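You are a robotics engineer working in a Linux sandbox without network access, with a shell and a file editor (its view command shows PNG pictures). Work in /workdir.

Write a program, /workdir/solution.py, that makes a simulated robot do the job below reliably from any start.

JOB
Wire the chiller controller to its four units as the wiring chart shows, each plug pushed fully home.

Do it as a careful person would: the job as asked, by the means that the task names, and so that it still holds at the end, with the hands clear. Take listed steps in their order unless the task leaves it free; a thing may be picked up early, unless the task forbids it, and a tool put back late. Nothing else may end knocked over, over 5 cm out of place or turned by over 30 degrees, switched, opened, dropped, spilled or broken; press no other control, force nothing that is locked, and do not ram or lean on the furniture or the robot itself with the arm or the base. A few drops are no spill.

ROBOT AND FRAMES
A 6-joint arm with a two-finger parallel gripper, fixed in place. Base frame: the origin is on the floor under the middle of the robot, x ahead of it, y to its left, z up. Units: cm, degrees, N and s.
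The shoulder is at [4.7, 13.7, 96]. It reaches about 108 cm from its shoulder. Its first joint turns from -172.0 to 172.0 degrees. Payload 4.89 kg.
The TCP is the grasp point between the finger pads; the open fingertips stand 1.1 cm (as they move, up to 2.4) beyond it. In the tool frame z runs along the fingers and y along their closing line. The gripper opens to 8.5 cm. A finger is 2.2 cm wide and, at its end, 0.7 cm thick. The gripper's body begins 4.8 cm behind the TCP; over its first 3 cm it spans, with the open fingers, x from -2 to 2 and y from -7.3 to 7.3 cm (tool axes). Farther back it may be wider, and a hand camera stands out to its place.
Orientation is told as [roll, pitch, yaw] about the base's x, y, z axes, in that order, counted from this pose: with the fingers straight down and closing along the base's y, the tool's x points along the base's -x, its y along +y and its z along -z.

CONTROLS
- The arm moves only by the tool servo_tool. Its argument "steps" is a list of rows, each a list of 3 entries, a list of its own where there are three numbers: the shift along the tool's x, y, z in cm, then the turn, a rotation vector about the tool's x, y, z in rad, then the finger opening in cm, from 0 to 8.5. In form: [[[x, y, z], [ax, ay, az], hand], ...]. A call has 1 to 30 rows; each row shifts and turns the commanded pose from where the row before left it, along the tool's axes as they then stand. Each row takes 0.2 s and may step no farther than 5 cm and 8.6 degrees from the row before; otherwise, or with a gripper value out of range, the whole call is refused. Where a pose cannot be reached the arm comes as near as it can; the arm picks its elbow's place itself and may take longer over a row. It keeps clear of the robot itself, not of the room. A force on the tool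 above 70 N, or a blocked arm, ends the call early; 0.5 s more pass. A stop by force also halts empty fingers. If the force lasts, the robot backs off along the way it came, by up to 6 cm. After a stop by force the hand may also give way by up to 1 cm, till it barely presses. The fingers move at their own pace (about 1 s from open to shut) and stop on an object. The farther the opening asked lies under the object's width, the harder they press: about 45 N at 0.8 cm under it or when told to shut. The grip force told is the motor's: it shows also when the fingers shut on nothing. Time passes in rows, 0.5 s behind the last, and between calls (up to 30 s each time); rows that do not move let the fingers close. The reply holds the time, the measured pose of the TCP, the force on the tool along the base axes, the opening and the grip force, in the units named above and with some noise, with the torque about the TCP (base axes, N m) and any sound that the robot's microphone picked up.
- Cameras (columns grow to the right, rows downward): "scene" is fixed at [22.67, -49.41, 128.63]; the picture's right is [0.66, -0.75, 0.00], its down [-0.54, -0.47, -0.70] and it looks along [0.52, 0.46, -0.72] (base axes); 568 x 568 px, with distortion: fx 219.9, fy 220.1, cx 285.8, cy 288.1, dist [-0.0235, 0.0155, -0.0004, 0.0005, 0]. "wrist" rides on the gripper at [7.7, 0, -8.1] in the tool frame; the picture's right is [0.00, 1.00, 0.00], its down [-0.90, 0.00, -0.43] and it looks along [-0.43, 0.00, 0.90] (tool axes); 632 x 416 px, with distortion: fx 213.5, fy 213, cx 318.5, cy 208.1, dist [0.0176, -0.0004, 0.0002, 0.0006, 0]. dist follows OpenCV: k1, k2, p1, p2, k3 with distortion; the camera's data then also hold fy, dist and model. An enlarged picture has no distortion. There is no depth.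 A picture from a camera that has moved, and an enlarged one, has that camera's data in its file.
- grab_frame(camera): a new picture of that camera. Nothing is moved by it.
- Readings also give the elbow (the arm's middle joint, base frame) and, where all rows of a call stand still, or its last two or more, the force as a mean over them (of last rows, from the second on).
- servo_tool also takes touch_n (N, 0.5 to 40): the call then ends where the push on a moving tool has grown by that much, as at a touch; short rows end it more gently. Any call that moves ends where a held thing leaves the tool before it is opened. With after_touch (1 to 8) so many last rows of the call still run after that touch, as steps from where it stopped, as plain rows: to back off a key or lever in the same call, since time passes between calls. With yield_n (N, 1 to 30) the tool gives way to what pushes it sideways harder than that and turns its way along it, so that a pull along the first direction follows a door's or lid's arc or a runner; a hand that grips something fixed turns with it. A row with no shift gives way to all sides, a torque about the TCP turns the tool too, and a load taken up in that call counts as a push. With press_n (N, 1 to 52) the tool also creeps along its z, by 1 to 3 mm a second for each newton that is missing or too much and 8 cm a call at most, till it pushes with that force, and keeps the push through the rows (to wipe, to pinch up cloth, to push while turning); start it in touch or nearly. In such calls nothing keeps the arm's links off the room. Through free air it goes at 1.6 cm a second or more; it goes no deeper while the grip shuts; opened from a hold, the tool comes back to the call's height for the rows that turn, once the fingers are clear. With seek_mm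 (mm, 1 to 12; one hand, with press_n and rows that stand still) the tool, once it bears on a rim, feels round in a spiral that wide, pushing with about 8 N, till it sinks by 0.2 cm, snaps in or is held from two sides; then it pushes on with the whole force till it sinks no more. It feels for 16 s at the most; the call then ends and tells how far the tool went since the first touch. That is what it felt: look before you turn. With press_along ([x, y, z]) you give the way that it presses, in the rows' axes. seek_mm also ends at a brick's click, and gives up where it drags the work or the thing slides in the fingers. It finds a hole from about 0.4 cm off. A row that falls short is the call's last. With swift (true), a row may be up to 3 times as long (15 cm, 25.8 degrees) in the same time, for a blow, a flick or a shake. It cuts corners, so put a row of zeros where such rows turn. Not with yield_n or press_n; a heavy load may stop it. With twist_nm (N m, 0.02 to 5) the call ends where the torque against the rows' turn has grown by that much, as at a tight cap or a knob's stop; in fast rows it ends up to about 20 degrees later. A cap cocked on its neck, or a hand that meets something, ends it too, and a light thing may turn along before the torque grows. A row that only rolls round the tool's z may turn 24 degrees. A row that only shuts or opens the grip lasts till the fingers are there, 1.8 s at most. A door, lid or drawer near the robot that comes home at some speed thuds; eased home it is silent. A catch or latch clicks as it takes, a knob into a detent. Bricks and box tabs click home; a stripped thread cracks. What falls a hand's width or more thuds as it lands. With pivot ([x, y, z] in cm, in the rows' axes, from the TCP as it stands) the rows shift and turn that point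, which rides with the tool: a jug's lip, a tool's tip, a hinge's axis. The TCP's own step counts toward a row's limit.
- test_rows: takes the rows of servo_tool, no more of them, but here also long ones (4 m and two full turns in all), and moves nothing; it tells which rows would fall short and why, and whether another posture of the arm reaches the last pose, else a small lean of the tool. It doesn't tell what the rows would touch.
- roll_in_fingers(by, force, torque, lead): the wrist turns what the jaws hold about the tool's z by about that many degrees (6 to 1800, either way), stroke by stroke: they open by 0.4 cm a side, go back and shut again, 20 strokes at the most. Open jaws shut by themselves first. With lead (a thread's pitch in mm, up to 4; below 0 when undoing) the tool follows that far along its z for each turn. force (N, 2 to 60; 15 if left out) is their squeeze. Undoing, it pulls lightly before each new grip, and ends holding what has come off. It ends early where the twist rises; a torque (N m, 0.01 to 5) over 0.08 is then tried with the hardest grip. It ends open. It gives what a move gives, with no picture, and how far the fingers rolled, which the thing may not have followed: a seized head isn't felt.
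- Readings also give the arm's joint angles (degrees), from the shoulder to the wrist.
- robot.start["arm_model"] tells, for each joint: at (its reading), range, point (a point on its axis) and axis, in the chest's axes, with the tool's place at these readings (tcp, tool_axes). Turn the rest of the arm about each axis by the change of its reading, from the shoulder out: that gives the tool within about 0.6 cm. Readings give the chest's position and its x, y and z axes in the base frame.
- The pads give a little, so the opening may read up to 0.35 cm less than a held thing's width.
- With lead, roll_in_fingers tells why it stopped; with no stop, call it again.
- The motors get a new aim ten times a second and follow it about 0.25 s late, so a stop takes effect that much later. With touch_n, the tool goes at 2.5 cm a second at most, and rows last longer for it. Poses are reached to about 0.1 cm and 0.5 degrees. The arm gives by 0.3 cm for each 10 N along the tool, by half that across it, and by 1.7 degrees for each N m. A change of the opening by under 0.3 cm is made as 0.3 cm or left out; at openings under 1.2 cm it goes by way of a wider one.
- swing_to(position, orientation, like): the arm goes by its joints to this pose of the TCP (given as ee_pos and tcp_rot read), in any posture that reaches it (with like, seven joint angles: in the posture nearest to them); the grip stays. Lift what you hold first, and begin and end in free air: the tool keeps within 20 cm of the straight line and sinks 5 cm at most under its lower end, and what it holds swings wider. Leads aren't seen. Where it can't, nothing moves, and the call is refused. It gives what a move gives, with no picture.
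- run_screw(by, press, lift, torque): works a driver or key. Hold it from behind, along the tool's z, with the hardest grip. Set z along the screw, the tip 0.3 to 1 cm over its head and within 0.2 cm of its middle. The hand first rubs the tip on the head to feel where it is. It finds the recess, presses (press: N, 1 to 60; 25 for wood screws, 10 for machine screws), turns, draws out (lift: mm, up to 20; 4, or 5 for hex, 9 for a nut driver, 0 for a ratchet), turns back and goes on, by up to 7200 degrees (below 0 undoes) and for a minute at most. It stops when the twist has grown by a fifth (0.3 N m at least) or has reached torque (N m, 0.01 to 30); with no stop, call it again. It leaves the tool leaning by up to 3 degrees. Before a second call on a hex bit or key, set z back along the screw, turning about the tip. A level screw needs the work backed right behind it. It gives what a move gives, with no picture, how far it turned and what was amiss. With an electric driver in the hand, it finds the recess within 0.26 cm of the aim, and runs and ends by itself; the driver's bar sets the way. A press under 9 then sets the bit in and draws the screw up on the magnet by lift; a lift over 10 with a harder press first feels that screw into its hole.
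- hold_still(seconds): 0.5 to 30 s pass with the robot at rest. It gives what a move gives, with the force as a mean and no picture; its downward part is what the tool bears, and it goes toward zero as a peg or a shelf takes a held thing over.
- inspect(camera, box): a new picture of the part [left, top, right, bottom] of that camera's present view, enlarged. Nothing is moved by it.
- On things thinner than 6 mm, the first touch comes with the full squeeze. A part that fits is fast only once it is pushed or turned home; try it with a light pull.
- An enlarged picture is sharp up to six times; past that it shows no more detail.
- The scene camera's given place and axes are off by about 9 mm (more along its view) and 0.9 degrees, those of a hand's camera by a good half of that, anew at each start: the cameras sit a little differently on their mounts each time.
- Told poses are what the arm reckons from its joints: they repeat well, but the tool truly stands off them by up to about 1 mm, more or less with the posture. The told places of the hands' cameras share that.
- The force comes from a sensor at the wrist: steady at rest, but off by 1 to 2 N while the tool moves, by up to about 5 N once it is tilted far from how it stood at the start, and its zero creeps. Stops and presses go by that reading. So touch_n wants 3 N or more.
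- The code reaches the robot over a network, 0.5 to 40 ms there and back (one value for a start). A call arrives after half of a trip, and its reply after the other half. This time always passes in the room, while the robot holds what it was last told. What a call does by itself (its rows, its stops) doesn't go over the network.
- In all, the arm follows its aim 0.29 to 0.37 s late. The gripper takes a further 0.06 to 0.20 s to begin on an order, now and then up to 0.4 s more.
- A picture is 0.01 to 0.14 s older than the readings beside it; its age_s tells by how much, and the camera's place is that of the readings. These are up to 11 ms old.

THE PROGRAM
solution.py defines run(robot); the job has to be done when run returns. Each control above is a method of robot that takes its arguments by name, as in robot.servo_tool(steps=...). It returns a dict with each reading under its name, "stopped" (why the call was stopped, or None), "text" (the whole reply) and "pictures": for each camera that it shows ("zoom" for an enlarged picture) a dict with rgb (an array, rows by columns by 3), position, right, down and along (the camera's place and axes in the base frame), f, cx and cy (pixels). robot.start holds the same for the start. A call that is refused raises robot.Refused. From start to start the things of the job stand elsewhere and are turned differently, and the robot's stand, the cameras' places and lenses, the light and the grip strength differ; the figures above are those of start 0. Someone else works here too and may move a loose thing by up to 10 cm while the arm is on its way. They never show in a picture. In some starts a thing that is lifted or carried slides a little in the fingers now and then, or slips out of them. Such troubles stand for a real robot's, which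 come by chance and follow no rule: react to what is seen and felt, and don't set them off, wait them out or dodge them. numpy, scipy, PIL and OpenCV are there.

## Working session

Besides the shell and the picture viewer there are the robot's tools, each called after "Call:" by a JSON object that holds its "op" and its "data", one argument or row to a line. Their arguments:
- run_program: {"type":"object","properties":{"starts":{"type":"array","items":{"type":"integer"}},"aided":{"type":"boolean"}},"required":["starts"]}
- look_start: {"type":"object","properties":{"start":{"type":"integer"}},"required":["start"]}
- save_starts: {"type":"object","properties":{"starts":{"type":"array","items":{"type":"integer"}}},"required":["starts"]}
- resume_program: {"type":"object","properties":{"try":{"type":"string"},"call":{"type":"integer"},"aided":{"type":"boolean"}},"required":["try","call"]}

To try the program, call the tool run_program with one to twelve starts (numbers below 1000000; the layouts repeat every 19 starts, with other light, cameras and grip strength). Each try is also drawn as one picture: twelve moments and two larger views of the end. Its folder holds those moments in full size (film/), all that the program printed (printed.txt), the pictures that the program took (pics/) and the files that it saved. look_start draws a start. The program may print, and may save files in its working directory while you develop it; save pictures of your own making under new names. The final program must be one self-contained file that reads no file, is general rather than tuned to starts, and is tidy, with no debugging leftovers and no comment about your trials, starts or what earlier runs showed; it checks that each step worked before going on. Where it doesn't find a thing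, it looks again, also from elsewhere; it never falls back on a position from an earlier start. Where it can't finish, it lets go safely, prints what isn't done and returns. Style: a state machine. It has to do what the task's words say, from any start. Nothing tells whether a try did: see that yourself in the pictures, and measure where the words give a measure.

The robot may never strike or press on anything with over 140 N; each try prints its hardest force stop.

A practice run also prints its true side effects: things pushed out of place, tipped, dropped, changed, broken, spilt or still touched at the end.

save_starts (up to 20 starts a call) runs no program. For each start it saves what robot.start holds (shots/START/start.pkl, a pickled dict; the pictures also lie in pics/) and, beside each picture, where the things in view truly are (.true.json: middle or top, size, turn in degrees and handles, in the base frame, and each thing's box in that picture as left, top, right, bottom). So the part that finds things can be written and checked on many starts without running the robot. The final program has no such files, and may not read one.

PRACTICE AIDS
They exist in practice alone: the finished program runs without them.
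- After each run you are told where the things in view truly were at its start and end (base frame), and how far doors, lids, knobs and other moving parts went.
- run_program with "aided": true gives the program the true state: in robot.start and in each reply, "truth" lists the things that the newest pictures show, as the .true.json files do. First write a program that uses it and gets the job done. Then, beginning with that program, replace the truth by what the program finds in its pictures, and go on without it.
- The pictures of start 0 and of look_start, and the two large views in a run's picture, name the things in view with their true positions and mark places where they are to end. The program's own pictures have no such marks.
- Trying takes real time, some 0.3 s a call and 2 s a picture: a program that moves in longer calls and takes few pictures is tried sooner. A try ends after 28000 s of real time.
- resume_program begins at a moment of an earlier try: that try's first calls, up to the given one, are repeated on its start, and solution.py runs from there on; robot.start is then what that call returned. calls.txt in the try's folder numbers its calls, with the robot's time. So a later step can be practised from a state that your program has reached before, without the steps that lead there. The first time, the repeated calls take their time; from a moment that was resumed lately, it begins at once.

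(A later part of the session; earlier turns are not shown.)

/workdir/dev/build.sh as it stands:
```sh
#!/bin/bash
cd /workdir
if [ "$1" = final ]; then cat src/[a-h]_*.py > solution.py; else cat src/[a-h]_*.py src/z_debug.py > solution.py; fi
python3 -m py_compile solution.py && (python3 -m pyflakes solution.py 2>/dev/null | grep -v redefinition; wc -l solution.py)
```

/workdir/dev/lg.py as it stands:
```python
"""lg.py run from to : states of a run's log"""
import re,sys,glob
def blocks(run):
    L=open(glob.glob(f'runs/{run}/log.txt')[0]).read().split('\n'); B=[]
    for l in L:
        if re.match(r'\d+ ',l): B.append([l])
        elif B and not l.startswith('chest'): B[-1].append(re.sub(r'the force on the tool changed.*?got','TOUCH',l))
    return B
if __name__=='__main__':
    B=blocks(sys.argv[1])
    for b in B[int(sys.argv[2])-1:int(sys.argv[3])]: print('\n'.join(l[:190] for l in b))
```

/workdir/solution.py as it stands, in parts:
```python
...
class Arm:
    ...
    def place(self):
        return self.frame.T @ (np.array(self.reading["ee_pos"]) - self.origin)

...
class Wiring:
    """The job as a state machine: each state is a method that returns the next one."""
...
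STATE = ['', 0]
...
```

```bash
cd /workdir && sed -n 330,640p src/h_job.py; cat src/z_debug.py
```

```text
    def best_of(self, options):
        """The cheapest of the grasps (cost, grasp) that the arm can make, or None."""
        obstacles = self.obstacles(self.plug)
        for _, grasp in sorted(options, key=lambda option: option[0]):
            if (abs(grasp.yaw) < WRIST_TURN and self.arm.excess(grasp.place, grasp.axes) < REACH_RESERVE
                    and hand_clearance(grasp.place, grasp.axes, grasp.opening, obstacles) > 0.25):
                return grasp
        return None

    def turn_round(self):
        """A plug that points backwards is taken from the front, and first laid down turned round."""
        goal, partner = (self.target or self.spot).place, self.partner_of(self.plug)
        place = self.bench.clear_place(self.plug, self.plug.place, partner)
        self.target = self.course = None
        self.spot = Plug(self.plug.colour, place, turned(np.copysign(55, goal[1] - partner[1])))
        return self.pick_up

    def failed_at_plug(self, what):
        self.awkward.append(self.plug)
        self.setback(what, 20)
        return self.rise

    def hover(self):
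        self.arm.opening = self.grasp.opening
        self.travel(*self.arm.within_reach(self.grasp.place + 17 * UP, self.grasp.axes))
        self.travel(self.grasp.place + 4.5 * UP, self.grasp.axes)

    def descend(self):
        """Lower the open fingers to the grasp. False if they don't get there."""
        arm, grasp = self.arm, self.grasp
        arm.reach(grasp.place + 2.8 * UP, grasp.axes, within=0.15, step=1.0, touch_n=8)
        if arm.is_at(grasp.place + 2.8 * UP, grasp.axes, 0.4):
            arm.move(grasp.place, step=0.4, touch_n=5)
        return arm.is_at(grasp.place, grasp.axes, 0.45)

    def holding(self):
        return self.grasp.widths[0] < self.arm.width < self.grasp.widths[1]

    def grip_plug(self):
        """Shut the fingers on the plug. If they don't hold it, open them again and return False."""
        self.held = self.grasp.aligned.relative_to(self.arm.place, self.arm.axes)
        self.held.place[1] = 0.0
        self.arm.grip(0)
        if not self.holding():
            self.let_go(self.grasp.opening)
        return self.held is not None

    def pick_up(self):
        self.hover()
        close = self.arm.look(self.plug.place, 5.0)
        plug = fit_plug([*self.views, close], self.plug, RESTING_SPREAD)[0]
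        plug, confirmed = fit_plug([close], plug, SETTLED_SPREAD, (0.25, 0.12))
        self.grasp = Grasp(plug, **self.grasp.style)
        if confirmed < 0.4 or not self.descend():
            return self.failed_at_plug("the fingers don't get to a plug")
        if not self.grip_plug():
            return self.failed_at_plug("a plug can't be gripped")
        return self.carry if self.course is None else self.hoist

    def pinch(self):
        """Take the lead by its cone or cable, where the plug can't be gripped as it lies.

        A free lead slides as a whole: that gets it away from the equipment, but only hoisting untangles it."""
        colour = self.plug.colour
        self.pinched.append(self.grasp.plug.place)
        self.setback("the plugs can't be laid clear", 25)
        self.hover()
        if not self.descend():
            return self.failed_at_plug("the fingers don't get to a plug")
        if not self.grip_plug():
            return self.failed_at_plug("a plug can't be gripped")
        if self.course is None or self.plug.place[0] > LAYING_AREA[0][1] and colour not in self.drawn:
            self.drawn.add(colour)
            return self.pull_out
        self.head_aside(self.grasp.tether)
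        return self.hoist

    def pull_out(self):
        """Draw the plug over the bench to a clear place."""
        arm, grasp = self.arm, self.grasp
        start, end = grasp.place + 1.0 * UP, grasp.place + 1.0 * UP + self.bench.best_draw(self.plug, grasp.plug)
        if not arm.follow([(start, grasp.axes), (end, grasp.axes)], step=0.8, touch_n=SNAG_FORCE):
            back = start - arm.place
            arm.move(arm.place + back * min(2.5 / np.linalg.norm(back), 1), step=0.8, touch_n=SNAG_FORCE)
        self.let_go(2.6)
        return self.rise

    def let_go(self, opening):
        self.arm.grip(opening)
        self.held = None

    def lift_hand(self):
        """Raise the empty hand; if a cable hangs on it, give way to the cable until it slides off."""
        arm = self.arm
        for _ in range(8):
            if arm.place[2] > 17 or arm.move(arm.place * [1, 1, 0] + 18 * UP, step=1.0, touch_n=SNAG_FORCE):
                return True
            pull = arm.force * [1, 1, 0]
            aside = arm.place + 3 * pull / max(np.linalg.norm(pull), 2.0)
            if hand_clearance(aside, arm.axes, arm.opening, self.blocks) > 0.5:
                arm.move(aside, step=0.6, touch_n=SNAG_FORCE)
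        return False

    def rise(self):
        if not self.lift_hand():
            raise Trouble("the hand is caught in the leads")
        return self.survey

    # Carrying a plug.

    def pose_for(self, plug):
        """The hand's pose that puts the held plug where the given one is."""
        axes = plug.axes @ self.held.axes.T
        return plug.place - axes @ self.held.place, axes

    def arrival(self):
        """Where carrying ends: before the socket or over the spot."""
        if self.target:
            return self.target.plug(PIN_LENGTH + STANDOFF)
        return Plug(self.spot.colour, self.spot.place + 2.5 * UP, self.spot.axes)

    def carry_along(self, poses, then):
        if self.arm.follow(poses, step=1.0, turn=4.0, touch_n=SNAG_FORCE):
            return then
        self.arm.grip(0)
        if not self.holding():
            return self.lost_plug
        self.awkward.append(self.plug)
        self.setback("the leads keep snagging", 15)
        return self.give_up_plug

    def carry(self):
        """Take the plug a short way, over the fitted cables."""
        start, start_axes = self.arm.goal, self.arm.goal_axes
        end, axes = self.pose_for(self.arrival())
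        height = min(CARRY_HEIGHT, max(start[2] + 3, end[2] + 1) + 0.6 * np.linalg.norm(end - start))
        first, last = (np.array([min(place[0], CARRY_LANE), place[1], height])
                       for place in (0.85 * start + 0.15 * end, 0.1 * start + 0.9 * end))
        halfway = turned((bearing(-axes[:, 0]) - bearing(-start_axes[:, 0])) / 2) @ start_axes
        path = [(start + 3 * UP, start_axes), (first, start_axes), ((first + last) / 2, halfway), (last, axes),
                (end + 2 * UP, axes), (end, axes)]
        return self.carry_along(path, self.aim if self.target else self.lay_down)

    def pose_over(self, point, height, hanging=1.0, yaw=0.0):
        """The hand's pose that lets the cable hang down on the point, with the plug's nose up and outward.

        As hanging goes from 1 to 0, the plug comes to be level, at that yaw and right over the point."""
        yaw += hanging * (bearing(point - self.arm.base) - yaw)
        place = point * [1, 1, 0] + height * UP + hanging * HANG_BACK * heading_to(yaw)
        return self.arm.within_reach(*self.pose_for(Plug(self.held.colour, place, turned(yaw, hanging * HOIST_PITCH))))

    def hoist(self):
        """Peel the lead off the bench, towards its other plug, until it hangs free."""
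        arm, start, partner = self.arm, self.grasp.plug.place, self.partner_of(self.plug)
        path = [(arm.goal + 3 * UP, arm.goal_axes)]
        for share, height, hanging, back in ((0.2, 17, 0.4, 14), (0.7, 34, 1, 12), (1, HOIST_HEIGHT, 1, 9)):
            point = start + share * (partner - start)
            path.append(self.pose_over(np.minimum(point, [-back, np.inf, 0]), height, hanging, self.grasp.yaw))
        return self.carry_along(path, self.lay_out)

    def lay_out(self):
        """Set the hanging plug down at the course's start, and pay the cable out along it."""
        (free, bend, _), end = self.course, self.arrival()
        path = [self.pose_over(free, HOIST_HEIGHT)]
        for laid in np.linspace(0, 1.8, 7):
            point = free + laid * (bend - free) if laid < 1 else bend + (laid - 1) * (end.place - bend)
            height = end.place[2] + (1 - laid / 2) * CABLE_LENGTH - min(2 - laid, 1) * self.grasp.tether
            path.append(self.pose_over(point, height, min((2 - laid) / 1.2, 1), end.yaw))
        return self.carry_along([*path, self.pose_for(end)], self.aim if self.target else self.lay_down)

    def lost_plug(self):
        self.let_go(3.2)
        self.setback("the plugs keep slipping out of the fingers", 20)
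        return self.rise

    def give_up_plug(self):
        """Take the held plug to a clear place nearby, to be picked up afresh."""
        arm = self.arm
        now, partner = self.held.moved(arm.place, arm.axes), self.partner_of(self.plug)
        towards = (partner - now.place) * [1, 1, 0]
        wish = now.place + 3 * towards / max(np.linalg.norm(towards), 3.0)
        place = self.bench.clear_place(self.plug, wish, partner)
        self.target, self.spot = None, Plug(now.colour, place, turned(now.yaw))
        for _ in range(3):
            if arm.move(*self.pose_for(self.arrival()), step=1.0, turn=4.0, touch_n=SNAG_FORCE + 2):
                break
        return self.lay_down

    def lay_down(self):
        arm = self.arm
        self.shifts[self.held.colour] += 1
        place, axes = self.pose_for(self.spot)
        for _ in range(3):
            if arm.move(np.append(arm.goal[:2], place[2]), axes, step=0.5, touch_n=4) or arm.place[2] < place[2] + 3:
                break
        self.let_go(2.8)
        return self.rise

    # Plugging it in.

    def aim(self):
        """See how the plug sits in the fingers, and just where the socket is."""
        arm, socket = self.arm, self.target
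        if not self.holding():
            return self.lost_plug
        expected = self.held.moved(arm.place, arm.axes)
        view = arm.look(expected.at([-0.4, 0, 0]), 3.8)
        shape = PLUG_ON_SIDE if arm.width > BODY_HALF[1] + BODY_HALF[2] else UPRIGHT_PLUG
        plug, confirmed = fit_plug([view], expected, HELD_SPREAD, shape=shape)
        self.held = plug.relative_to(arm.place, arm.axes)
        marks = socket_marks(view, socket.place, socket.is_port, 0.12, 0.12)
        seen = view.meet(marks[0][1], 0, socket.place[0])[0] if marks and marks[0][0] > 0.7 else socket.place
        self.aimed = Plug(socket.colour, socket.plug().place + seen - socket.place, np.eye(3))
        if confirmed < 0.45:
            self.setback("the plugs don't sit right in the fingers", 15)
            return self.give_up_plug
        return self.enter

    def gap(self):
        """How far the held plug's body is from the socket's face."""
        return self.aimed.place[0] - self.held.moved(self.arm.place, self.arm.axes).place[0]

    def enter(self):
        arm = self.arm
        home, axes = self.pose_for(self.aimed)
        arm.reach(home - (PIN_LENGTH + 0.5) * AHEAD, axes, within=0.1, step=0.4, touch_n=6)
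        arm.move(arm.goal + (self.gap() - 0.8) * AHEAD, step=0.15)
        return self.push_home

    def push(self):
        """Push on in short steps, giving way sideways, and ease off again. True if the plug snapped in.

        After the snap the plug still slides against friction, so the push is made harder than it was till then."""
        arm, snapped, idle, enough = self.arm, False, self.arm.force[0], HARDEST_PUSH
        for _ in range(20):
            push = idle - arm.force[0]
            on_face = push > 10 and self.gap() > PIN_LENGTH - 0.2
            if push > enough or on_face or self.gap() < -0.55:
                break
            arm.move(arm.goal + 0.2 * AHEAD + GIVE / 2 * arm.force * [0, 1, 1], rest=3)
            if arm.heard("snap"):
                snapped, enough = True, min(max(push, 15) + 8, HARDEST_PUSH)
        for _ in range(2):
            arm.move(arm.goal + GIVE * (arm.force + 2 * AHEAD) * [1, 0.4, 0.4], step=0.3, rest=3)
        return snapped

    def push_home(self):
        if self.push():
            self.target.filled = True
            return self.release
        self.arm.move(self.arm.goal - (PIN_LENGTH + STANDOFF) * AHEAD, step=0.4)
        self.setback("the plugs don't go home", 12)
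        return self.give_up_plug

    def release(self):
        arm = self.arm
        self.let_go(2.7)
        arm.move(arm.goal - 3 * arm.goal_axes[:, 2], step=0.6, touch_n=SNAG_FORCE)
        return self.rise

    # Ending.

    def check(self):
        """Look closely at every plug in its socket."""
        for socket in sorted(self.sockets, key=lambda socket: -socket.place[1] * np.sign(self.arm.place[1])):
            home = socket.plug()
            view = self.look_down(home.place, home.place, 6)
            fits = [fit_plug([view], socket.plug(gap), SEATED_SPREAD) for gap in (0.0, 0.6)]
            plug, confirmed = max(fits, key=lambda fit: round(fit[1], 1))
            if not shows_plug(view, plug):
                socket.filled = False
            elif home.place[0] - plug.place[0] > WIDEST_SEATED_GAP and socket.further_pushes < 2:
                socket.further_pushes += 1
                self.plug, self.target = plug, socket
                return self.push_again
        return None if all(socket.filled for socket in self.sockets) else self.survey

    def push_again(self):
        """Grip a plug that stands off its socket and push it home."""
        self.grasp, self.aimed = Grasp(self.plug, opening=2.7), self.target.plug()
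        self.hover()
        if self.descend() and self.grip_plug():
            self.push()
        else:
            self.target.filled = False
        return self.release

    def withdraw(self):
        """Put down what is in the hand, and take the hand clear."""
        with suppress(self.robot.Refused):
            if self.held:
                self.give_up_plug()
                self.lay_down()
        if self.held:
            self.let_go(self.grasp.opening)
        if self.blocks:
            self.lift_hand()

    def report(self):
        if not any(socket.colour for socket in self.sockets):
            print("Not done: none of the leads is wired")
        for socket in self.sockets:
            if socket.colour and not socket.filled:
                print("Not done:", socket)


def run(robot):
    Wiring(robot).run()


import pickle, time
np.set_printoptions(precision=2, suppress=True, linewidth=200)
LOG = open('log.txt', 'w')
def log(*a):
    print(*a, file=LOG); LOG.flush()
PICS = []
Plug.tip = property(lambda self: self.at([BODY_HALF[0] + PIN_LENGTH, 0, 0]))
_look = Arm.look
def look(self, *a, **k):
    v = _look(self, *a, **k)
    PICS.append(dict(state=STATE[0], n=STATE[1], picture=v.picture, origin=self.origin, frame=self.frame, mount=self.mount, white=self.white, place=self.place, axes=self.axes))
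    return v
Arm.look = look
STATE = ['', 0]
class Spy:
    def __init__(s, r): s._r = r; s.truth = None; s.calls = 0
    def __getattr__(s, k):
        f = getattr(s._r, k)
        if not callable(f) or k == 'Refused': return f
        def g(**kw):
            r = f(**kw); s.calls += 1
            if k in ('inspect', 'grab_frame') and 'truth' in r: s.truth = r['truth']
            if r.get('stopped') or r.get('heard'): log('   !', s.calls, r.get('stopped'), r.get('heard'), r.get('force'))
            if k == 'servo_tool' and STATE[0] in ('enter', 'push_home') or k == 'servo_tool' and STATE[0] == 'push_again' and s.w.held:
                w = s.w; a = w.arm; old = a.reading; a.reading = r
                PEAK[0] = max(PEAK[0], -a.force[0])
                if r.get('heard'): PUSH.append(f'{PEAK[1]:.0f}')
                PEAK[1:] = [PEAK[0]]
                log('      gap %.2f' % w.gap(), 'F', a.force, 'yz', (w.held.moved(a.place, a.axes).tip - w.aimed.tip)[1:], 'w', a.width, r['text'][-160:] if 'seek_mm' in kw else ''); a.reading = old
            return r
        return g
def vs_truth(w, plug):
    T = w.robot.truth
    if not T: return ''
    T = T['things'] if isinstance(T, dict) else T
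    a = w.arm; p = plug.at([-.13, 0, 0])
    c = [(a.frame.T @ (np.array(t['centre']) - a.origin), t) for t in T if t['name'] == plug.colour + ' plug']
    if not c: return 'none'
    q, t = min(c, key=lambda x: np.linalg.norm(x[0] - p))
    return f"err {p - q} yaw {wrapped(plug.yaw + bearing(a.frame[:, 0]) - t['yaw'] - 90):.0f} tilt {t['tilt']}"
def desc(p): return f"{p.colour[0]}({p.place[0]:.1f},{p.place[1]:.1f},{p.place[2]:.2f}|{p.yaw:.0f},{p.pitch:.0f})"
_fit = fit_plug
def fit_plug(views, guess, spread, *a, **k):
    p, c = _fit(views, guess, spread, *a, **k)
    if STATE[0] not in ('survey', 'study', 'check'):
        d = p.relative_to(guess.place, guess.axes)
        log('   fit', desc(p), 'conf %.2f' % c, 'd', d.place, np.degrees(Rotation.from_matrix(d.axes).as_rotvec()).round(1), vs_truth(W[0], p))
    if STATE[0] == 'check' and guess.place[0] > -1.9: CHK.append(f'{p.place[0] - guess.place[0]:.2f}/{c:.1f}')
    return p, c
_rest = fit_resting_plug
def fit_resting_plug(views, lying):
    p, c = _rest(views, lying)
    log('   rest', desc(p), 'conf %.2f' % c, 'roll %.0f' % np.degrees(np.arcsin(p.axes[2, 1])), vs_truth(W[0], p))
    return p, c
W = []; CHK = []; PUSH = []; PEAK = [0]
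def wrap_state(name):
    f = getattr(Wiring, name)
    def g(self):
        STATE[0] = name; STATE[1] += 1
        if name == 'enter': PEAK[:] = [0, 0]
        log(STATE[1], name, 'call', self.robot.calls, 't', self.arm.reading.get('clock'))
        nxt = f(self)
        if name == 'choose': log('   loose', ' '.join(desc(p) for p in self.loose)); log('   ->', self.plug and desc(self.plug), self.target and self.target.place, self.spot and desc(self.spot), 'course', None if self.course is None else self.course[:, :2].round(0).astype(int).tolist())
        if name == 'study' and nxt.__name__ != 'rise': log('   ', desc(self.grasp.plug), self.grasp.style)
        if name in ('carry', 'hoist', 'lay_out'): log('   F', self.arm.force, 'off', self.arm.place - self.arm.goal)
        if name == 'aim' and self.held: log('   socket seen', self.aimed.place - self.target.plug().place)
        if name == 'read_chart': log('   ', [(s.colour, s.place.round(2).tolist()) for s in self.sockets])
        return nxt
    g.__name__ = name
    setattr(Wiring, name, g)
for name in 'find_controller calibrate find_units read_chart choose pick_up close_fingers rise carry lost_plug put_down aim enter push_home release check study pull_out pinch survey lay_down give_up_plug hoist lay_out turn_round push_again'.split():
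    if hasattr(Wiring, name): wrap_state(name)
_grip = Arm.grip
def grip(self, o):
    _grip(self, o)
    if o == 0: log('   width', self.width, self.reading['gripper_force'], 'F', self.force, 'off', self.place - self.goal)
Arm.grip = grip
_setback = Wiring.setback
def setback(self, what, allowed):
    log('   SETBACK', what); _setback(self, what, allowed)
Wiring.setback = setback
def run(robot):
    spy = Spy(robot); w = Wiring(spy); spy.w = w; W.append(w); t = time.process_time()
    try:
        w.run()
    finally:
        pickle.dump(PICS, open('pics.pkl', 'wb'))
        print('CHECK', ' '.join(CHK)); print('PUSH', ' '.join(PUSH))
        print('SUMMARY filled', sum(s.filled for s in w.sockets), dict(w.setbacks), 'cpu', round(time.process_time() - t))
```

Call:
{"op": "run_program", "data": {
  "starts": [110,111,112,113,114,115,116,117,118,119],
  "aided": true
}}

```text
start 110: the program ran to its end; ended at 1074 s after 458 calls; force stops 0; side effects: none; picture: runs/019_start110/film.png
truly, at the start (base frame, cm): red lead middle [38.3, -43.3, 74.3]; red plug middle [45.4, -54.3, 74.8], turned -161.0 degrees; red plug middle [39.7, -56.3, 74.8], turned -161.0 degrees; blue lead middle [44.0, -35.2, 74.4]; blue plug middle [55.1, -41.7, 74.9], turned -135.0 degrees; blue plug middle [51.2, -46.3, 74.8], turned -134.0 degrees; yellow lead middle [71.9, -5.2, 74.3]; yellow plug middle [79.5, -15.8, 74.8], turned -157.0 degrees; yellow plug middle [74.0, -18.1, 74.8], turned -157.0 degrees; green lead middle [52.4, -32.3, 74.5]; green plug middle [65.3, -35.4, 74.8], turned -116.0 degrees; green plug middle [62.2, -40.5, 74.8], turned -118.0 degrees
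truly, at the end (base frame, cm): red lead middle [60.7, -32.1, 76.0]; red plug middle [59.0, -48.5, 77.0], turned -135.0 degrees; red plug middle [76.3, -31.1, 77.0], turned 18.0 degrees; blue lead middle [67.5, -25.0, 75.4]; blue plug middle [84.8, -22.6, 77.0], turned -135.0 degrees; blue plug middle [65.2, -42.3, 77.0], turned -135.0 degrees; yellow lead middle [51.9, -40.8, 76.3]; yellow plug middle [50.9, -56.5, 77.0], turned 127.0 degrees; yellow plug middle [68.3, -39.2, 77.0], turned -135.0 degrees; green lead middle [45.2, -49.1, 76.4]; green plug middle [42.4, -65.0, 77.0], turned 174.0 degrees; green plug middle [62.0, -45.4, 77.0], turned -134.0 degrees; wiring chart middle [81.6, -59.5, 87.3], turned -132.0 degrees; cracked impeller middle [119.2, -17.4, 75.4], turned -135.0 degrees; scrap tray middle [109.0, 4.9, 75.5], turned -135.0 degrees
CHECK -0.04/0.7 -0.07/1.0 -0.06/1.0 -0.04/1.0 -0.02/1.0 0.00/1.0 -0.02/0.7 -0.00/1.0
PUSH 12 25 12 18 17 21 10 16
SUMMARY filled 8 {"the plugs can't be laid clear": 2} cpu 30

start 111: the program ran to its end; ended at 1061 s after 440 calls; force stops 0; side effects: none; picture: runs/019_start111/film.png
truly, at the start (base frame, cm): red lead middle [36.5, -42.3, 74.3]; red plug middle [49.6, -43.5, 74.8], turned -109.0 degrees; red plug middle [47.7, -49.2, 74.8], turned -109.0 degrees; blue lead middle [51.0, -21.7, 74.3]; blue plug middle [64.1, -21.7, 74.8], turned -103.0 degrees; blue plug middle [62.7, -27.6, 74.8], turned -103.0 degrees; yellow lead middle [77.7, 4.1, 74.3]; yellow plug middle [84.6, -7.1, 74.8], turned -162.0 degrees; yellow plug middle [78.9, -9.0, 74.8], turned -162.0 degrees; green lead middle [70.6, -5.0, 74.3]; green plug middle [77.0, -16.4, 74.8], turned -164.0 degrees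; green plug middle [71.3, -18.1, 74.8], turned -164.0 degrees
truly, at the end (base frame, cm): red lead middle [68.4, -19.4, 75.3]; red plug middle [66.0, -34.3, 77.0], turned -136.0 degrees; red plug middle [83.4, -17.0, 77.0], turned -135.0 degrees; blue lead middle [74.5, -10.9, 75.5]; blue plug middle [91.9, -8.5, 77.0], turned -135.0 degrees; blue plug middle [72.3, -28.1, 77.0], turned -136.0 degrees; yellow lead middle [58.8, -25.8, 75.3]; yellow plug middle [75.3, -25.0, 77.0], turned -134.0 degrees; yellow plug middle [58.0, -42.4, 77.0], turned -135.0 degrees; green lead middle [52.0, -34.3, 76.1]; green plug middle [49.5, -50.9, 77.0], turned -94.0 degrees; green plug middle [69.1, -31.2, 77.0], turned -134.0 degrees; wiring chart middle [94.3, -41.4, 87.3], turned -131.0 degrees; cracked impeller middle [126.3, -3.2, 75.4], turned -135.0 degrees; scrap tray middle [116.0, 19.0, 75.5], turned -135.0 degrees
CHECK 0.04/0.8 0.02/1.0 -0.01/1.0 0.04/1.0 0.01/1.0 0.02/1.0 0.01/1.0 0.05/1.0
PUSH 23 11 22 17 16 17 9 16
SUMMARY filled 8 {} cpu 28

start 112: the program ran to its end; ended at 1015 s after 441 calls; force stops 0; side effects: none; picture: runs/019_start112/film.png
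truly, at the start (base frame, cm): red lead middle [35.3, -36.7, 74.3]; red plug middle [42.4, -47.7, 74.8], turned -161.0 degrees; red plug middle [36.7, -49.7, 74.8], turned -161.0 degrees; blue lead middle [42.1, -24.3, 74.3]; blue plug middle [54.7, -27.9, 74.8], turned -119.0 degrees; blue plug middle [51.8, -33.1, 74.8], turned -119.0 degrees; yellow lead middle [60.8, -1.7, 74.3]; yellow plug middle [72.7, -7.0, 74.8], turned -127.0 degrees; yellow plug middle [69.0, -11.8, 74.8], turned -127.0 degrees; green lead middle [60.1, -18.4, 74.3]; green plug middle [73.0, -19.9, 74.8], turned -110.0 degrees; green plug middle [71.0, -25.5, 74.8], turned -110.0 degrees
truly, at the end (base frame, cm): red lead middle [60.7, -25.1, 76.2]; red plug middle [59.0, -41.4, 77.0], turned -136.0 degrees; red plug middle [76.3, -24.0, 77.0], turned 20.0 degrees; blue lead middle [67.5, -18.0, 75.5]; blue plug middle [84.8, -15.5, 77.1], turned -135.0 degrees; blue plug middle [65.2, -35.2, 77.0], turned -135.0 degrees; yellow lead middle [51.9, -33.7, 76.2]; yellow plug middle [50.9, -49.5, 77.0], turned 109.0 degrees; yellow plug middle [68.2, -32.1, 77.0], turned -134.0 degrees; green lead middle [46.8, -42.5, 76.1]; green plug middle [42.4, -58.0, 77.0], turned -135.0 degrees; green plug middle [62.0, -38.3, 77.0], turned 47.0 degrees; cracked impeller middle [119.2, -10.3, 75.4], turned -135.0 degrees; scrap tray middle [109.0, 11.9, 75.5], turned -135.0 degrees
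CHECK 0.04/1.0 -0.01/0.7 0.01/1.0 0.00/0.7 -0.02/1.0 0.03/1.0 0.02/0.7 0.05/1.0
PUSH 17 21 15 26 17 14 21 21
SUMMARY filled 8 {} cpu 28

start 113: the program ran to its end; ended at 1018 s after 441 calls; force stops 0; side effects: none; picture: runs/019_start113/film.png
truly, at the start (base frame, cm): red lead middle [43.0, -39.3, 74.3]; red plug middle [56.1, -39.2, 74.8], turned -103.0 degrees; red plug middle [54.8, -45.0, 74.8], turned -103.0 degrees; blue lead middle [64.6, -13.8, 74.3]; blue plug middle [72.5, -24.2, 74.8], turned -156.0 degrees; blue plug middle [67.0, -26.6, 74.8], turned -156.0 degrees; yellow lead middle [81.7, -3.3, 74.3]; yellow plug middle [93.3, -11.0, 74.8], turned -129.0 degrees; yellow plug middle [87.6, -14.0, 74.8], turned -131.0 degrees; green lead middle [74.1, -7.7, 74.3]; green plug middle [83.2, -16.9, 74.8], turned -144.0 degrees; green plug middle [78.4, -20.2, 74.8], turned -150.0 degrees
truly, at the end (base frame, cm): red lead middle [73.9, -17.6, 75.6]; red plug middle [90.5, -17.0, 77.0], turned -134.0 degrees; red plug middle [73.1, -34.3, 77.0], turned -135.0 degrees; blue lead middle [82.3, -11.1, 76.2]; blue plug middle [79.3, -28.1, 77.0], turned -135.0 degrees; blue plug middle [99.0, -8.5, 77.0], turned 17.0 degrees; yellow lead middle [66.1, -27.9, 76.0]; yellow plug middle [65.0, -42.4, 77.0], turned 163.0 degrees; yellow plug middle [82.4, -25.0, 77.0], turned -135.0 degrees; green lead middle [59.7, -33.0, 76.8]; green plug middle [76.2, -31.2, 77.0], turned -135.0 degrees; green plug middle [56.5, -50.9, 77.0], turned -135.0 degrees; wiring chart middle [95.4, -47.3, 87.3], turned -131.0 degrees
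CHECK 0.03/1.0 0.03/1.0 0.02/1.0 0.02/1.0 -0.01/1.0 -0.01/1.0 0.02/1.0 -0.02/1.0
PUSH 21 15 22 22 13 15 18 13
SUMMARY filled 8 {} cpu 28

start 114: the program ran to its end; ended at 1266 s after 519 calls; force stops 0; side effects: none; picture: runs/019_start114/film.png
truly, at the start (base frame, cm): red lead middle [27.8, -38.6, 74.3]; red plug middle [40.5, -42.1, 74.8], turned -119.0 degrees; red plug middle [37.6, -47.4, 74.8], turned -119.0 degrees; blue lead middle [41.8, -26.9, 74.3]; blue plug middle [54.0, -31.5, 74.8], turned -124.0 degrees; blue plug middle [50.7, -36.5, 74.8], turned -124.0 degrees; yellow lead middle [65.1, -4.3, 74.3]; yellow plug middle [73.7, -14.1, 74.8], turned -152.0 degrees; yellow plug middle [68.4, -17.0, 74.8], turned -152.0 degrees; green lead middle [54.2, -14.8, 74.3]; green plug middle [63.9, -23.6, 74.8], turned -145.0 degrees; green plug middle [58.9, -27.0, 74.8], turned -145.0 degrees
truly, at the end (base frame, cm): red lead middle [55.8, -21.6, 75.8]; red plug middle [72.8, -20.5, 77.0], turned -134.0 degrees; red plug middle [55.4, -37.8, 77.0], turned -136.0 degrees; blue lead middle [63.9, -14.5, 75.5]; blue plug middle [81.3, -12.0, 77.0], turned -135.0 degrees; blue plug middle [61.6, -31.7, 77.0], turned -135.0 degrees; yellow lead middle [48.3, -30.2, 75.9]; yellow plug middle [47.4, -45.9, 77.0], turned 96.0 degrees; yellow plug middle [64.7, -28.6, 77.0], turned -134.0 degrees; green lead middle [41.5, -37.0, 75.8]; green plug middle [58.5, -34.8, 77.0], turned -135.0 degrees; green plug middle [38.8, -54.4, 77.0], turned -135.0 degrees; wiring chart middle [78.3, -48.7, 87.3], turned -132.0 degrees; cracked impeller middle [115.7, -6.8, 75.4], turned -135.0 degrees; scrap tray middle [105.4,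 15.5, 75.5], turned -135.0 degrees
CHECK 0.04/1.0 -0.02/1.0 -0.04/1.0 0.00/1.0 -0.01/1.0 -0.02/1.0 -0.03/1.0 0.02/1.0
PUSH 16 18 16 25 15 22 16 13
SUMMARY filled 8 {'the leads keep snagging': 1} cpu 38

start 115: the program ran to its end; ended at 1105 s after 471 calls; force stops 0; side effects: none; picture: runs/019_start115/film.png
truly, at the start (base frame, cm): red lead middle [48.7, -38.1, 74.3]; red plug middle [54.1, -50.1, 74.8], turned -169.0 degrees; blue lead middle [58.6, -27.6, 74.5]; blue plug middle [66.5, -38.0, 74.8], turned -157.0 degrees; blue plug middle [60.9, -40.4, 74.8], turned -151.0 degrees; yellow lead middle [72.6, -20.1, 74.3]; yellow plug middle [85.7, -20.8, 74.8], turned -106.0 degrees; yellow plug middle [84.0, -26.6, 74.8], turned -106.0 degrees; green lead middle [58.8, -25.4, 74.5]; green plug middle [71.9, -24.8, 74.8], turned -101.0 degrees; green plug middle [70.7, -30.6, 74.9], turned -100.0 degrees
truly, at the end (base frame, cm): red lead middle [70.2, -21.3, 75.3]; red plug middle [86.9, -20.5, 77.0], turned -135.0 degrees; red plug middle [69.6, -37.9, 77.0], turned -135.0 degrees; blue lead middle [78.7, -14.4, 76.1]; blue plug middle [75.8, -31.6, 77.0], turned -135.0 degrees; blue plug middle [95.4, -12.0, 77.0], turned 44.0 degrees; yellow lead middle [62.4, -29.3, 75.2]; yellow plug middle [78.9, -28.6, 77.0], turned -135.0 degrees; green lead middle [57.3, -39.1, 76.4]; green plug middle [72.6, -34.8, 77.0], turned 55.0 degrees; cracked impeller middle [129.9, -6.8, 75.4], turned -135.0 degrees
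CHECK -0.03/0.7 -0.02/1.0 -0.05/1.0 -0.04/0.7 -0.01/1.0 -0.03/1.0 -0.03/1.0 -0.06/1.0
PUSH 15 16 12 20 18 21 17 17
SUMMARY filled 8 {'the leads keep snagging': 1} cpu 32

start 116: the program ran to its end; ended at 1073 s after 444 calls; force stops 0; side effects: none; picture: runs/019_start116/film.png
truly, at the start (base frame, cm): red lead middle [40.7, -28.9, 74.3]; red plug middle [45.1, -41.3, 74.8], turned -173.0 degrees; red plug middle [39.1, -41.9, 74.8], turned -174.0 degrees; blue lead middle [44.1, -42.2, 74.3]; blue plug middle [57.3, -42.3, 74.8], turned -105.0 degrees; blue plug middle [55.7, -48.1, 74.8], turned -105.0 degrees; yellow lead middle [66.9, -12.3, 74.3]; yellow plug middle [79.9, -12.8, 74.8], turned -105.0 degrees; yellow plug middle [78.3, -18.6, 74.8], turned -105.0 degrees; green lead middle [58.7, -28.1, 74.3]; green plug middle [68.6, -36.7, 74.8], turned -144.0 degrees; green plug middle [63.7, -40.1, 74.8], turned -144.0 degrees
truly, at the end (base frame, cm): red lead middle [63.2, -28.4, 75.3]; red plug middle [79.8, -27.6, 77.0], turned -134.0 degrees; red plug middle [62.5, -45.0, 77.0], turned -135.0 degrees; blue lead middle [71.0, -21.5, 75.5]; blue plug middle [88.4, -19.1, 77.0], turned -135.0 degrees; blue plug middle [68.7, -38.7, 77.0], turned -135.0 degrees; yellow lead middle [55.5, -37.3, 76.2]; yellow plug middle [54.4, -53.0, 77.0], turned 143.0 degrees; yellow plug middle [71.8, -35.6, 77.0], turned -135.0 degrees; green lead middle [50.2, -46.1, 75.4]; green plug middle [45.9, -61.5, 77.0], turned -135.0 degrees; green plug middle [65.6, -41.9, 77.0], turned -134.0 degrees; cracked impeller middle [122.8, -13.9, 75.4], turned -135.0 degrees; wiring chart middle [81.6, -61.1, 87.3], turned -128.0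 degrees; scrap tray middle [112.5, 8.4, 75.5], turned -135.0 degrees
CHECK 0.03/1.0 0.02/0.7 0.03/1.0 0.01/1.0 0.06/1.0 0.05/1.0 0.01/1.0 0.06/1.0
PUSH 21 20 24 17 28 16 12 24
SUMMARY filled 8 {} cpu 28

start 117: the program ran to its end; ended at 1128 s after 469 calls; force stops 0; side effects: none; picture: runs/019_start117/film.png
truly, at the start (base frame, cm): red lead middle [38.2, -45.8, 74.3]; red plug middle [51.2, -46.6, 74.8], turned -107.0 degrees; red plug middle [49.5, -52.3, 74.8], turned -107.0 degrees; blue lead middle [66.0, -21.4, 74.6]; blue plug middle [74.5, -31.8, 74.9], turned -149.0 degrees; blue plug middle [68.7, -33.8, 74.8], turned -150.0 degrees; yellow lead middle [74.8, -7.8, 74.3]; yellow plug middle [87.3, -11.7, 74.8], turned -120.0 degrees; yellow plug middle [84.3, -16.9, 74.8], turned -120.0 degrees; green lead middle [68.9, -19.7, 74.4]; green plug middle [81.5, -22.9, 74.8], turned -122.0 degrees; green plug middle [78.9, -28.1, 74.8], turned -118.0 degrees
truly, at the end (base frame, cm): red lead middle [73.9, -24.8, 75.2]; red plug middle [90.5, -24.0, 77.0], turned -135.0 degrees; red plug middle [73.1, -41.4, 77.0], turned -135.0 degrees; blue lead middle [81.6, -18.0, 75.5]; blue plug middle [99.0, -15.6, 77.0], turned -135.0 degrees; blue plug middle [79.3, -35.2, 77.0], turned -135.0 degrees; yellow lead middle [66.0, -33.5, 76.7]; yellow plug middle [65.0, -49.5, 77.0], turned -135.0 degrees; yellow plug middle [82.4, -32.1, 77.0], turned -135.0 degrees; green lead middle [59.5, -41.4, 75.9]; green plug middle [76.2, -38.3, 77.0], turned 45.0 degrees; green plug middle [56.5, -58.0, 77.0], turned -128.0 degrees; wiring chart middle [95.4, -52.9, 87.3], turned -138.0 degrees
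CHECK 0.01/0.9 0.04/0.7 0.01/1.0 0.02/1.0 -0.00/1.0 -0.04/1.0 0.05/1.0 0.07/1.0
PUSH 17 11 22 17 15 24 11 23
SUMMARY filled 8 {"the plugs can't be laid clear": 1} cpu 29

start 118: the program ran to its end; ended at 1022 s after 444 calls; force stops 0; side effects: none; picture: runs/019_start118/film.png
truly, at the start (base frame, cm): red lead middle [42.6, -27.2, 74.3]; red plug middle [49.0, -38.7, 74.8], turned -164.0 degrees; red plug middle [43.2, -40.3, 74.8], turned -164.0 degrees; blue lead middle [54.5, -24.2, 74.3]; blue plug middle [66.7, -29.0, 74.8], turned -125.0 degrees; blue plug middle [63.3, -33.9, 74.8], turned -125.0 degrees; yellow lead middle [65.0, -0.2, 74.3]; yellow plug middle [77.6, -3.6, 74.8], turned -118.0 degrees; yellow plug middle [74.8, -8.9, 74.8], turned -118.0 degrees; green lead middle [69.2, -11.4, 74.3]; green plug middle [79.9, -19.6, 74.8], turned -149.0 degrees; green plug middle [74.7, -22.7, 74.8], turned -149.0 degrees
truly, at the end (base frame, cm): red lead middle [68.4, -19.5, 75.3]; red plug middle [66.0, -34.4, 77.0], turned -135.0 degrees; red plug middle [83.4, -17.0, 77.0], turned -134.0 degrees; blue lead middle [74.5, -10.9, 75.4]; blue plug middle [91.9, -8.5, 77.0], turned -135.0 degrees; blue plug middle [72.2, -28.1, 77.0], turned -135.0 degrees; yellow lead middle [58.8, -25.8, 75.3]; yellow plug middle [75.3, -25.0, 77.0], turned -135.0 degrees; yellow plug middle [57.9, -42.4, 77.0], turned -136.0 degrees; green lead middle [52.2, -34.3, 76.2]; green plug middle [69.1, -31.3, 77.0], turned -134.0 degrees; wiring chart middle [87.0, -46.9, 87.3], turned -143.0 degrees; cracked impeller middle [126.3, -3.3, 75.4], turned -135.0 degrees; scrap tray middle [116.0, 19.0, 75.5], turned -135.0 degrees
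CHECK -0.01/0.7 -0.04/1.0 -0.01/1.0 -0.02/1.0 -0.04/1.0 -0.04/1.0 -0.04/1.0 0.01/1.0
PUSH 12 21 21 17 20 21 13 17
SUMMARY filled 8 {} cpu 28

start 119: the program ran to its end; ended at 1039 s after 442 calls; force stops 0; side effects: none; picture: runs/019_start119/film.png
truly, at the start (base frame, cm): red lead middle [29.2, -44.0, 74.3]; red plug middle [38.7, -53.1, 74.8], turned -147.0 degrees; red plug middle [33.6, -56.3, 74.8], turned -147.0 degrees; blue lead middle [36.0, -34.6, 74.3]; blue plug middle [48.8, -37.3, 74.8], turned -115.0 degrees; blue plug middle [46.3, -42.7, 74.8], turned -115.0 degrees; yellow lead middle [64.3, -17.8, 74.3]; yellow plug middle [77.4, -18.5, 74.8], turned -106.0 degrees; yellow plug middle [75.7, -24.3, 74.8], turned -106.0 degrees; green lead middle [52.4, -20.5, 74.3]; green plug middle [64.3, -25.8, 74.8], turned -127.0 degrees; green plug middle [60.7, -30.5, 74.8], turned -127.0 degrees
truly, at the end (base frame, cm): red lead middle [56.1, -28.4, 75.4]; red plug middle [72.8, -27.6, 77.0], turned -135.0 degrees; red plug middle [55.4, -44.9, 77.0], turned -135.0 degrees; blue lead middle [64.6, -21.6, 76.2]; blue plug middle [61.6, -38.7, 77.0], turned -135.0 degrees; blue plug middle [81.3, -19.1, 77.0], turned 76.0 degrees; yellow lead middle [48.2, -36.4, 75.3]; yellow plug middle [64.7, -35.6, 77.0], turned -135.0 degrees; yellow plug middle [47.3, -53.0, 77.0], turned -135.0 degrees; green lead middle [41.4, -44.8, 76.2]; green plug middle [38.9, -61.5, 77.0], turned -155.0 degrees; green plug middle [58.5, -41.8, 77.0], turned -134.0 degrees; cracked impeller middle [115.7, -13.8, 75.4], turned -135.0 degrees; scrap tray middle [105.4, 8.4, 75.5], turned -135.0 degrees
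CHECK 0.02/1.0 0.00/1.0 0.01/1.0 0.02/1.0 -0.00/1.0 -0.02/1.0 -0.04/1.0 0.05/1.0
PUSH 14 18 13 18 23 22 18 19
SUMMARY filled 8 {} cpu 28
```

```bash
cd /workdir && python3 dev/aimstat.py '019_*'; grep -c push_again runs/019_*/log.txt; grep -h SETBACK runs/019_*/log.txt | sort | uniq -c; awk 'length>120' src/[a-h]_*.py
```

```text
upright 61 err [ 0.04  -0.008  0.01 ] [0.082 0.106 0.07 ] gap 0.834 [0.84 0.87 0.95] conf [0.71 0.76 0.86]
rolled 19 err [ 0.067 -0.015  0.004] [0.058 0.112 0.075] gap 0.838 [0.83  0.872 0.88 ] conf [0.63 0.76 0.82]
seen [[-0.03  -0.03  -0.02   0.     0.031  0.054  0.06 ]
 [-0.07  -0.044 -0.021  0.     0.03   0.044  0.06 ]] unseen 8
('019_start111', '27', 1.61, 0.77, 2.0, [-0.08, -0.09, 0.09], [-0.0, -0.0, -0.03], 0.95, True)
runs/019_start110/log.txt:0
runs/019_start111/log.txt:0
runs/019_start112/log.txt:0
runs/019_start113/log.txt:0
runs/019_start114/log.txt:0
runs/019_start115/log.txt:0
runs/019_start116/log.txt:0
runs/019_start117/log.txt:0
runs/019_start118/log.txt:0
runs/019_start119/log.txt:0
      2    SETBACK the leads keep snagging
      3    SETBACK the plugs can't be laid clear
```

View /workdir/runs/019_start114/film.png

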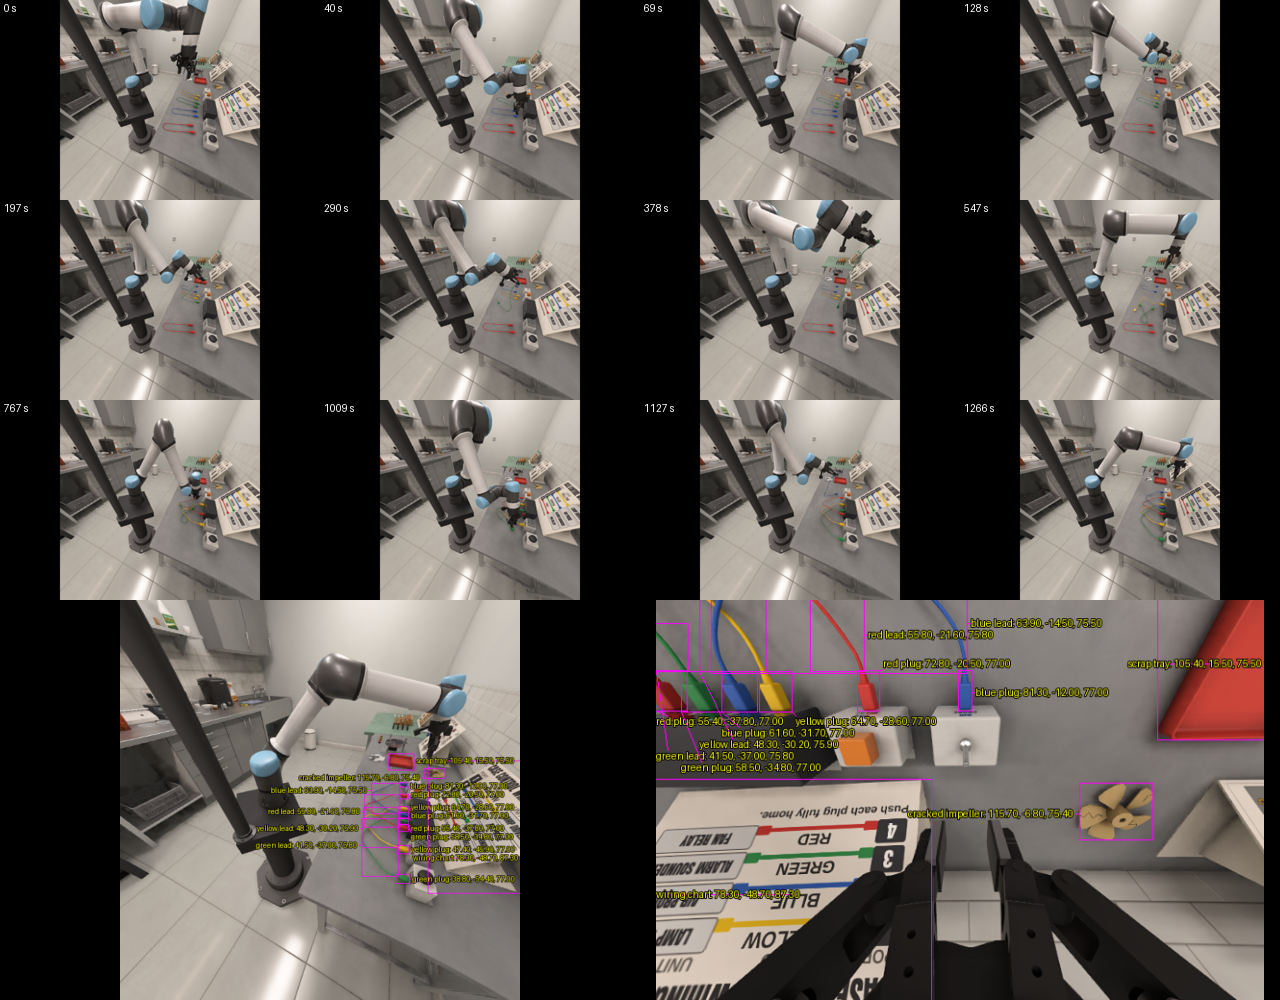

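```bash
cd /workdir && cat > dev/inject_a.py <<'EOF'


K = [1]
_dark = dark_boxes; _n = Counter()
def dark_boxes(view):
    _n['dark'] += 1
    r = _dark(view)
    print('dark', _n['dark'], len(r), end='; ')
    return [] if _n['dark'] <= K[1] else r
_refine = Wiring.refine
def refine(self):
    ok = _refine(self)
    key = STATE[0]; _n[key] += 1
    print(key, _n[key], ok, [s.place.round(2).tolist() for s in self.sockets[4:]], end='; ')
    return ok and _n[key] > (1 if key == 'calibrate' else 3)
Wiring.refine = refine
_pair = pair_up
def pair_up(wanted, offered, size):
    r = _pair(wanted, offered, size)
    _n[size] += 1
    print('pair', _n[size], r and [int(i) for i in r], end='; ')
    return r if _n[size] > 4 else None
def survey(self):
    print('\n', [s.colour for s in self.sockets])
    return None
Wiring.survey = survey
Wiring.report = lambda self: None
_run = run
def run(robot):
    h = int(robot.start['pictures']['wrist']['rgb'].sum())
    K.append(1 + h % 7)
    print('K', K)
    _run(robot)
EOF
dev/build.sh && cat dev/inject_a.py >> solution.py && python3 -m py_compile solution.py
```

```text
1704 solution.py
```

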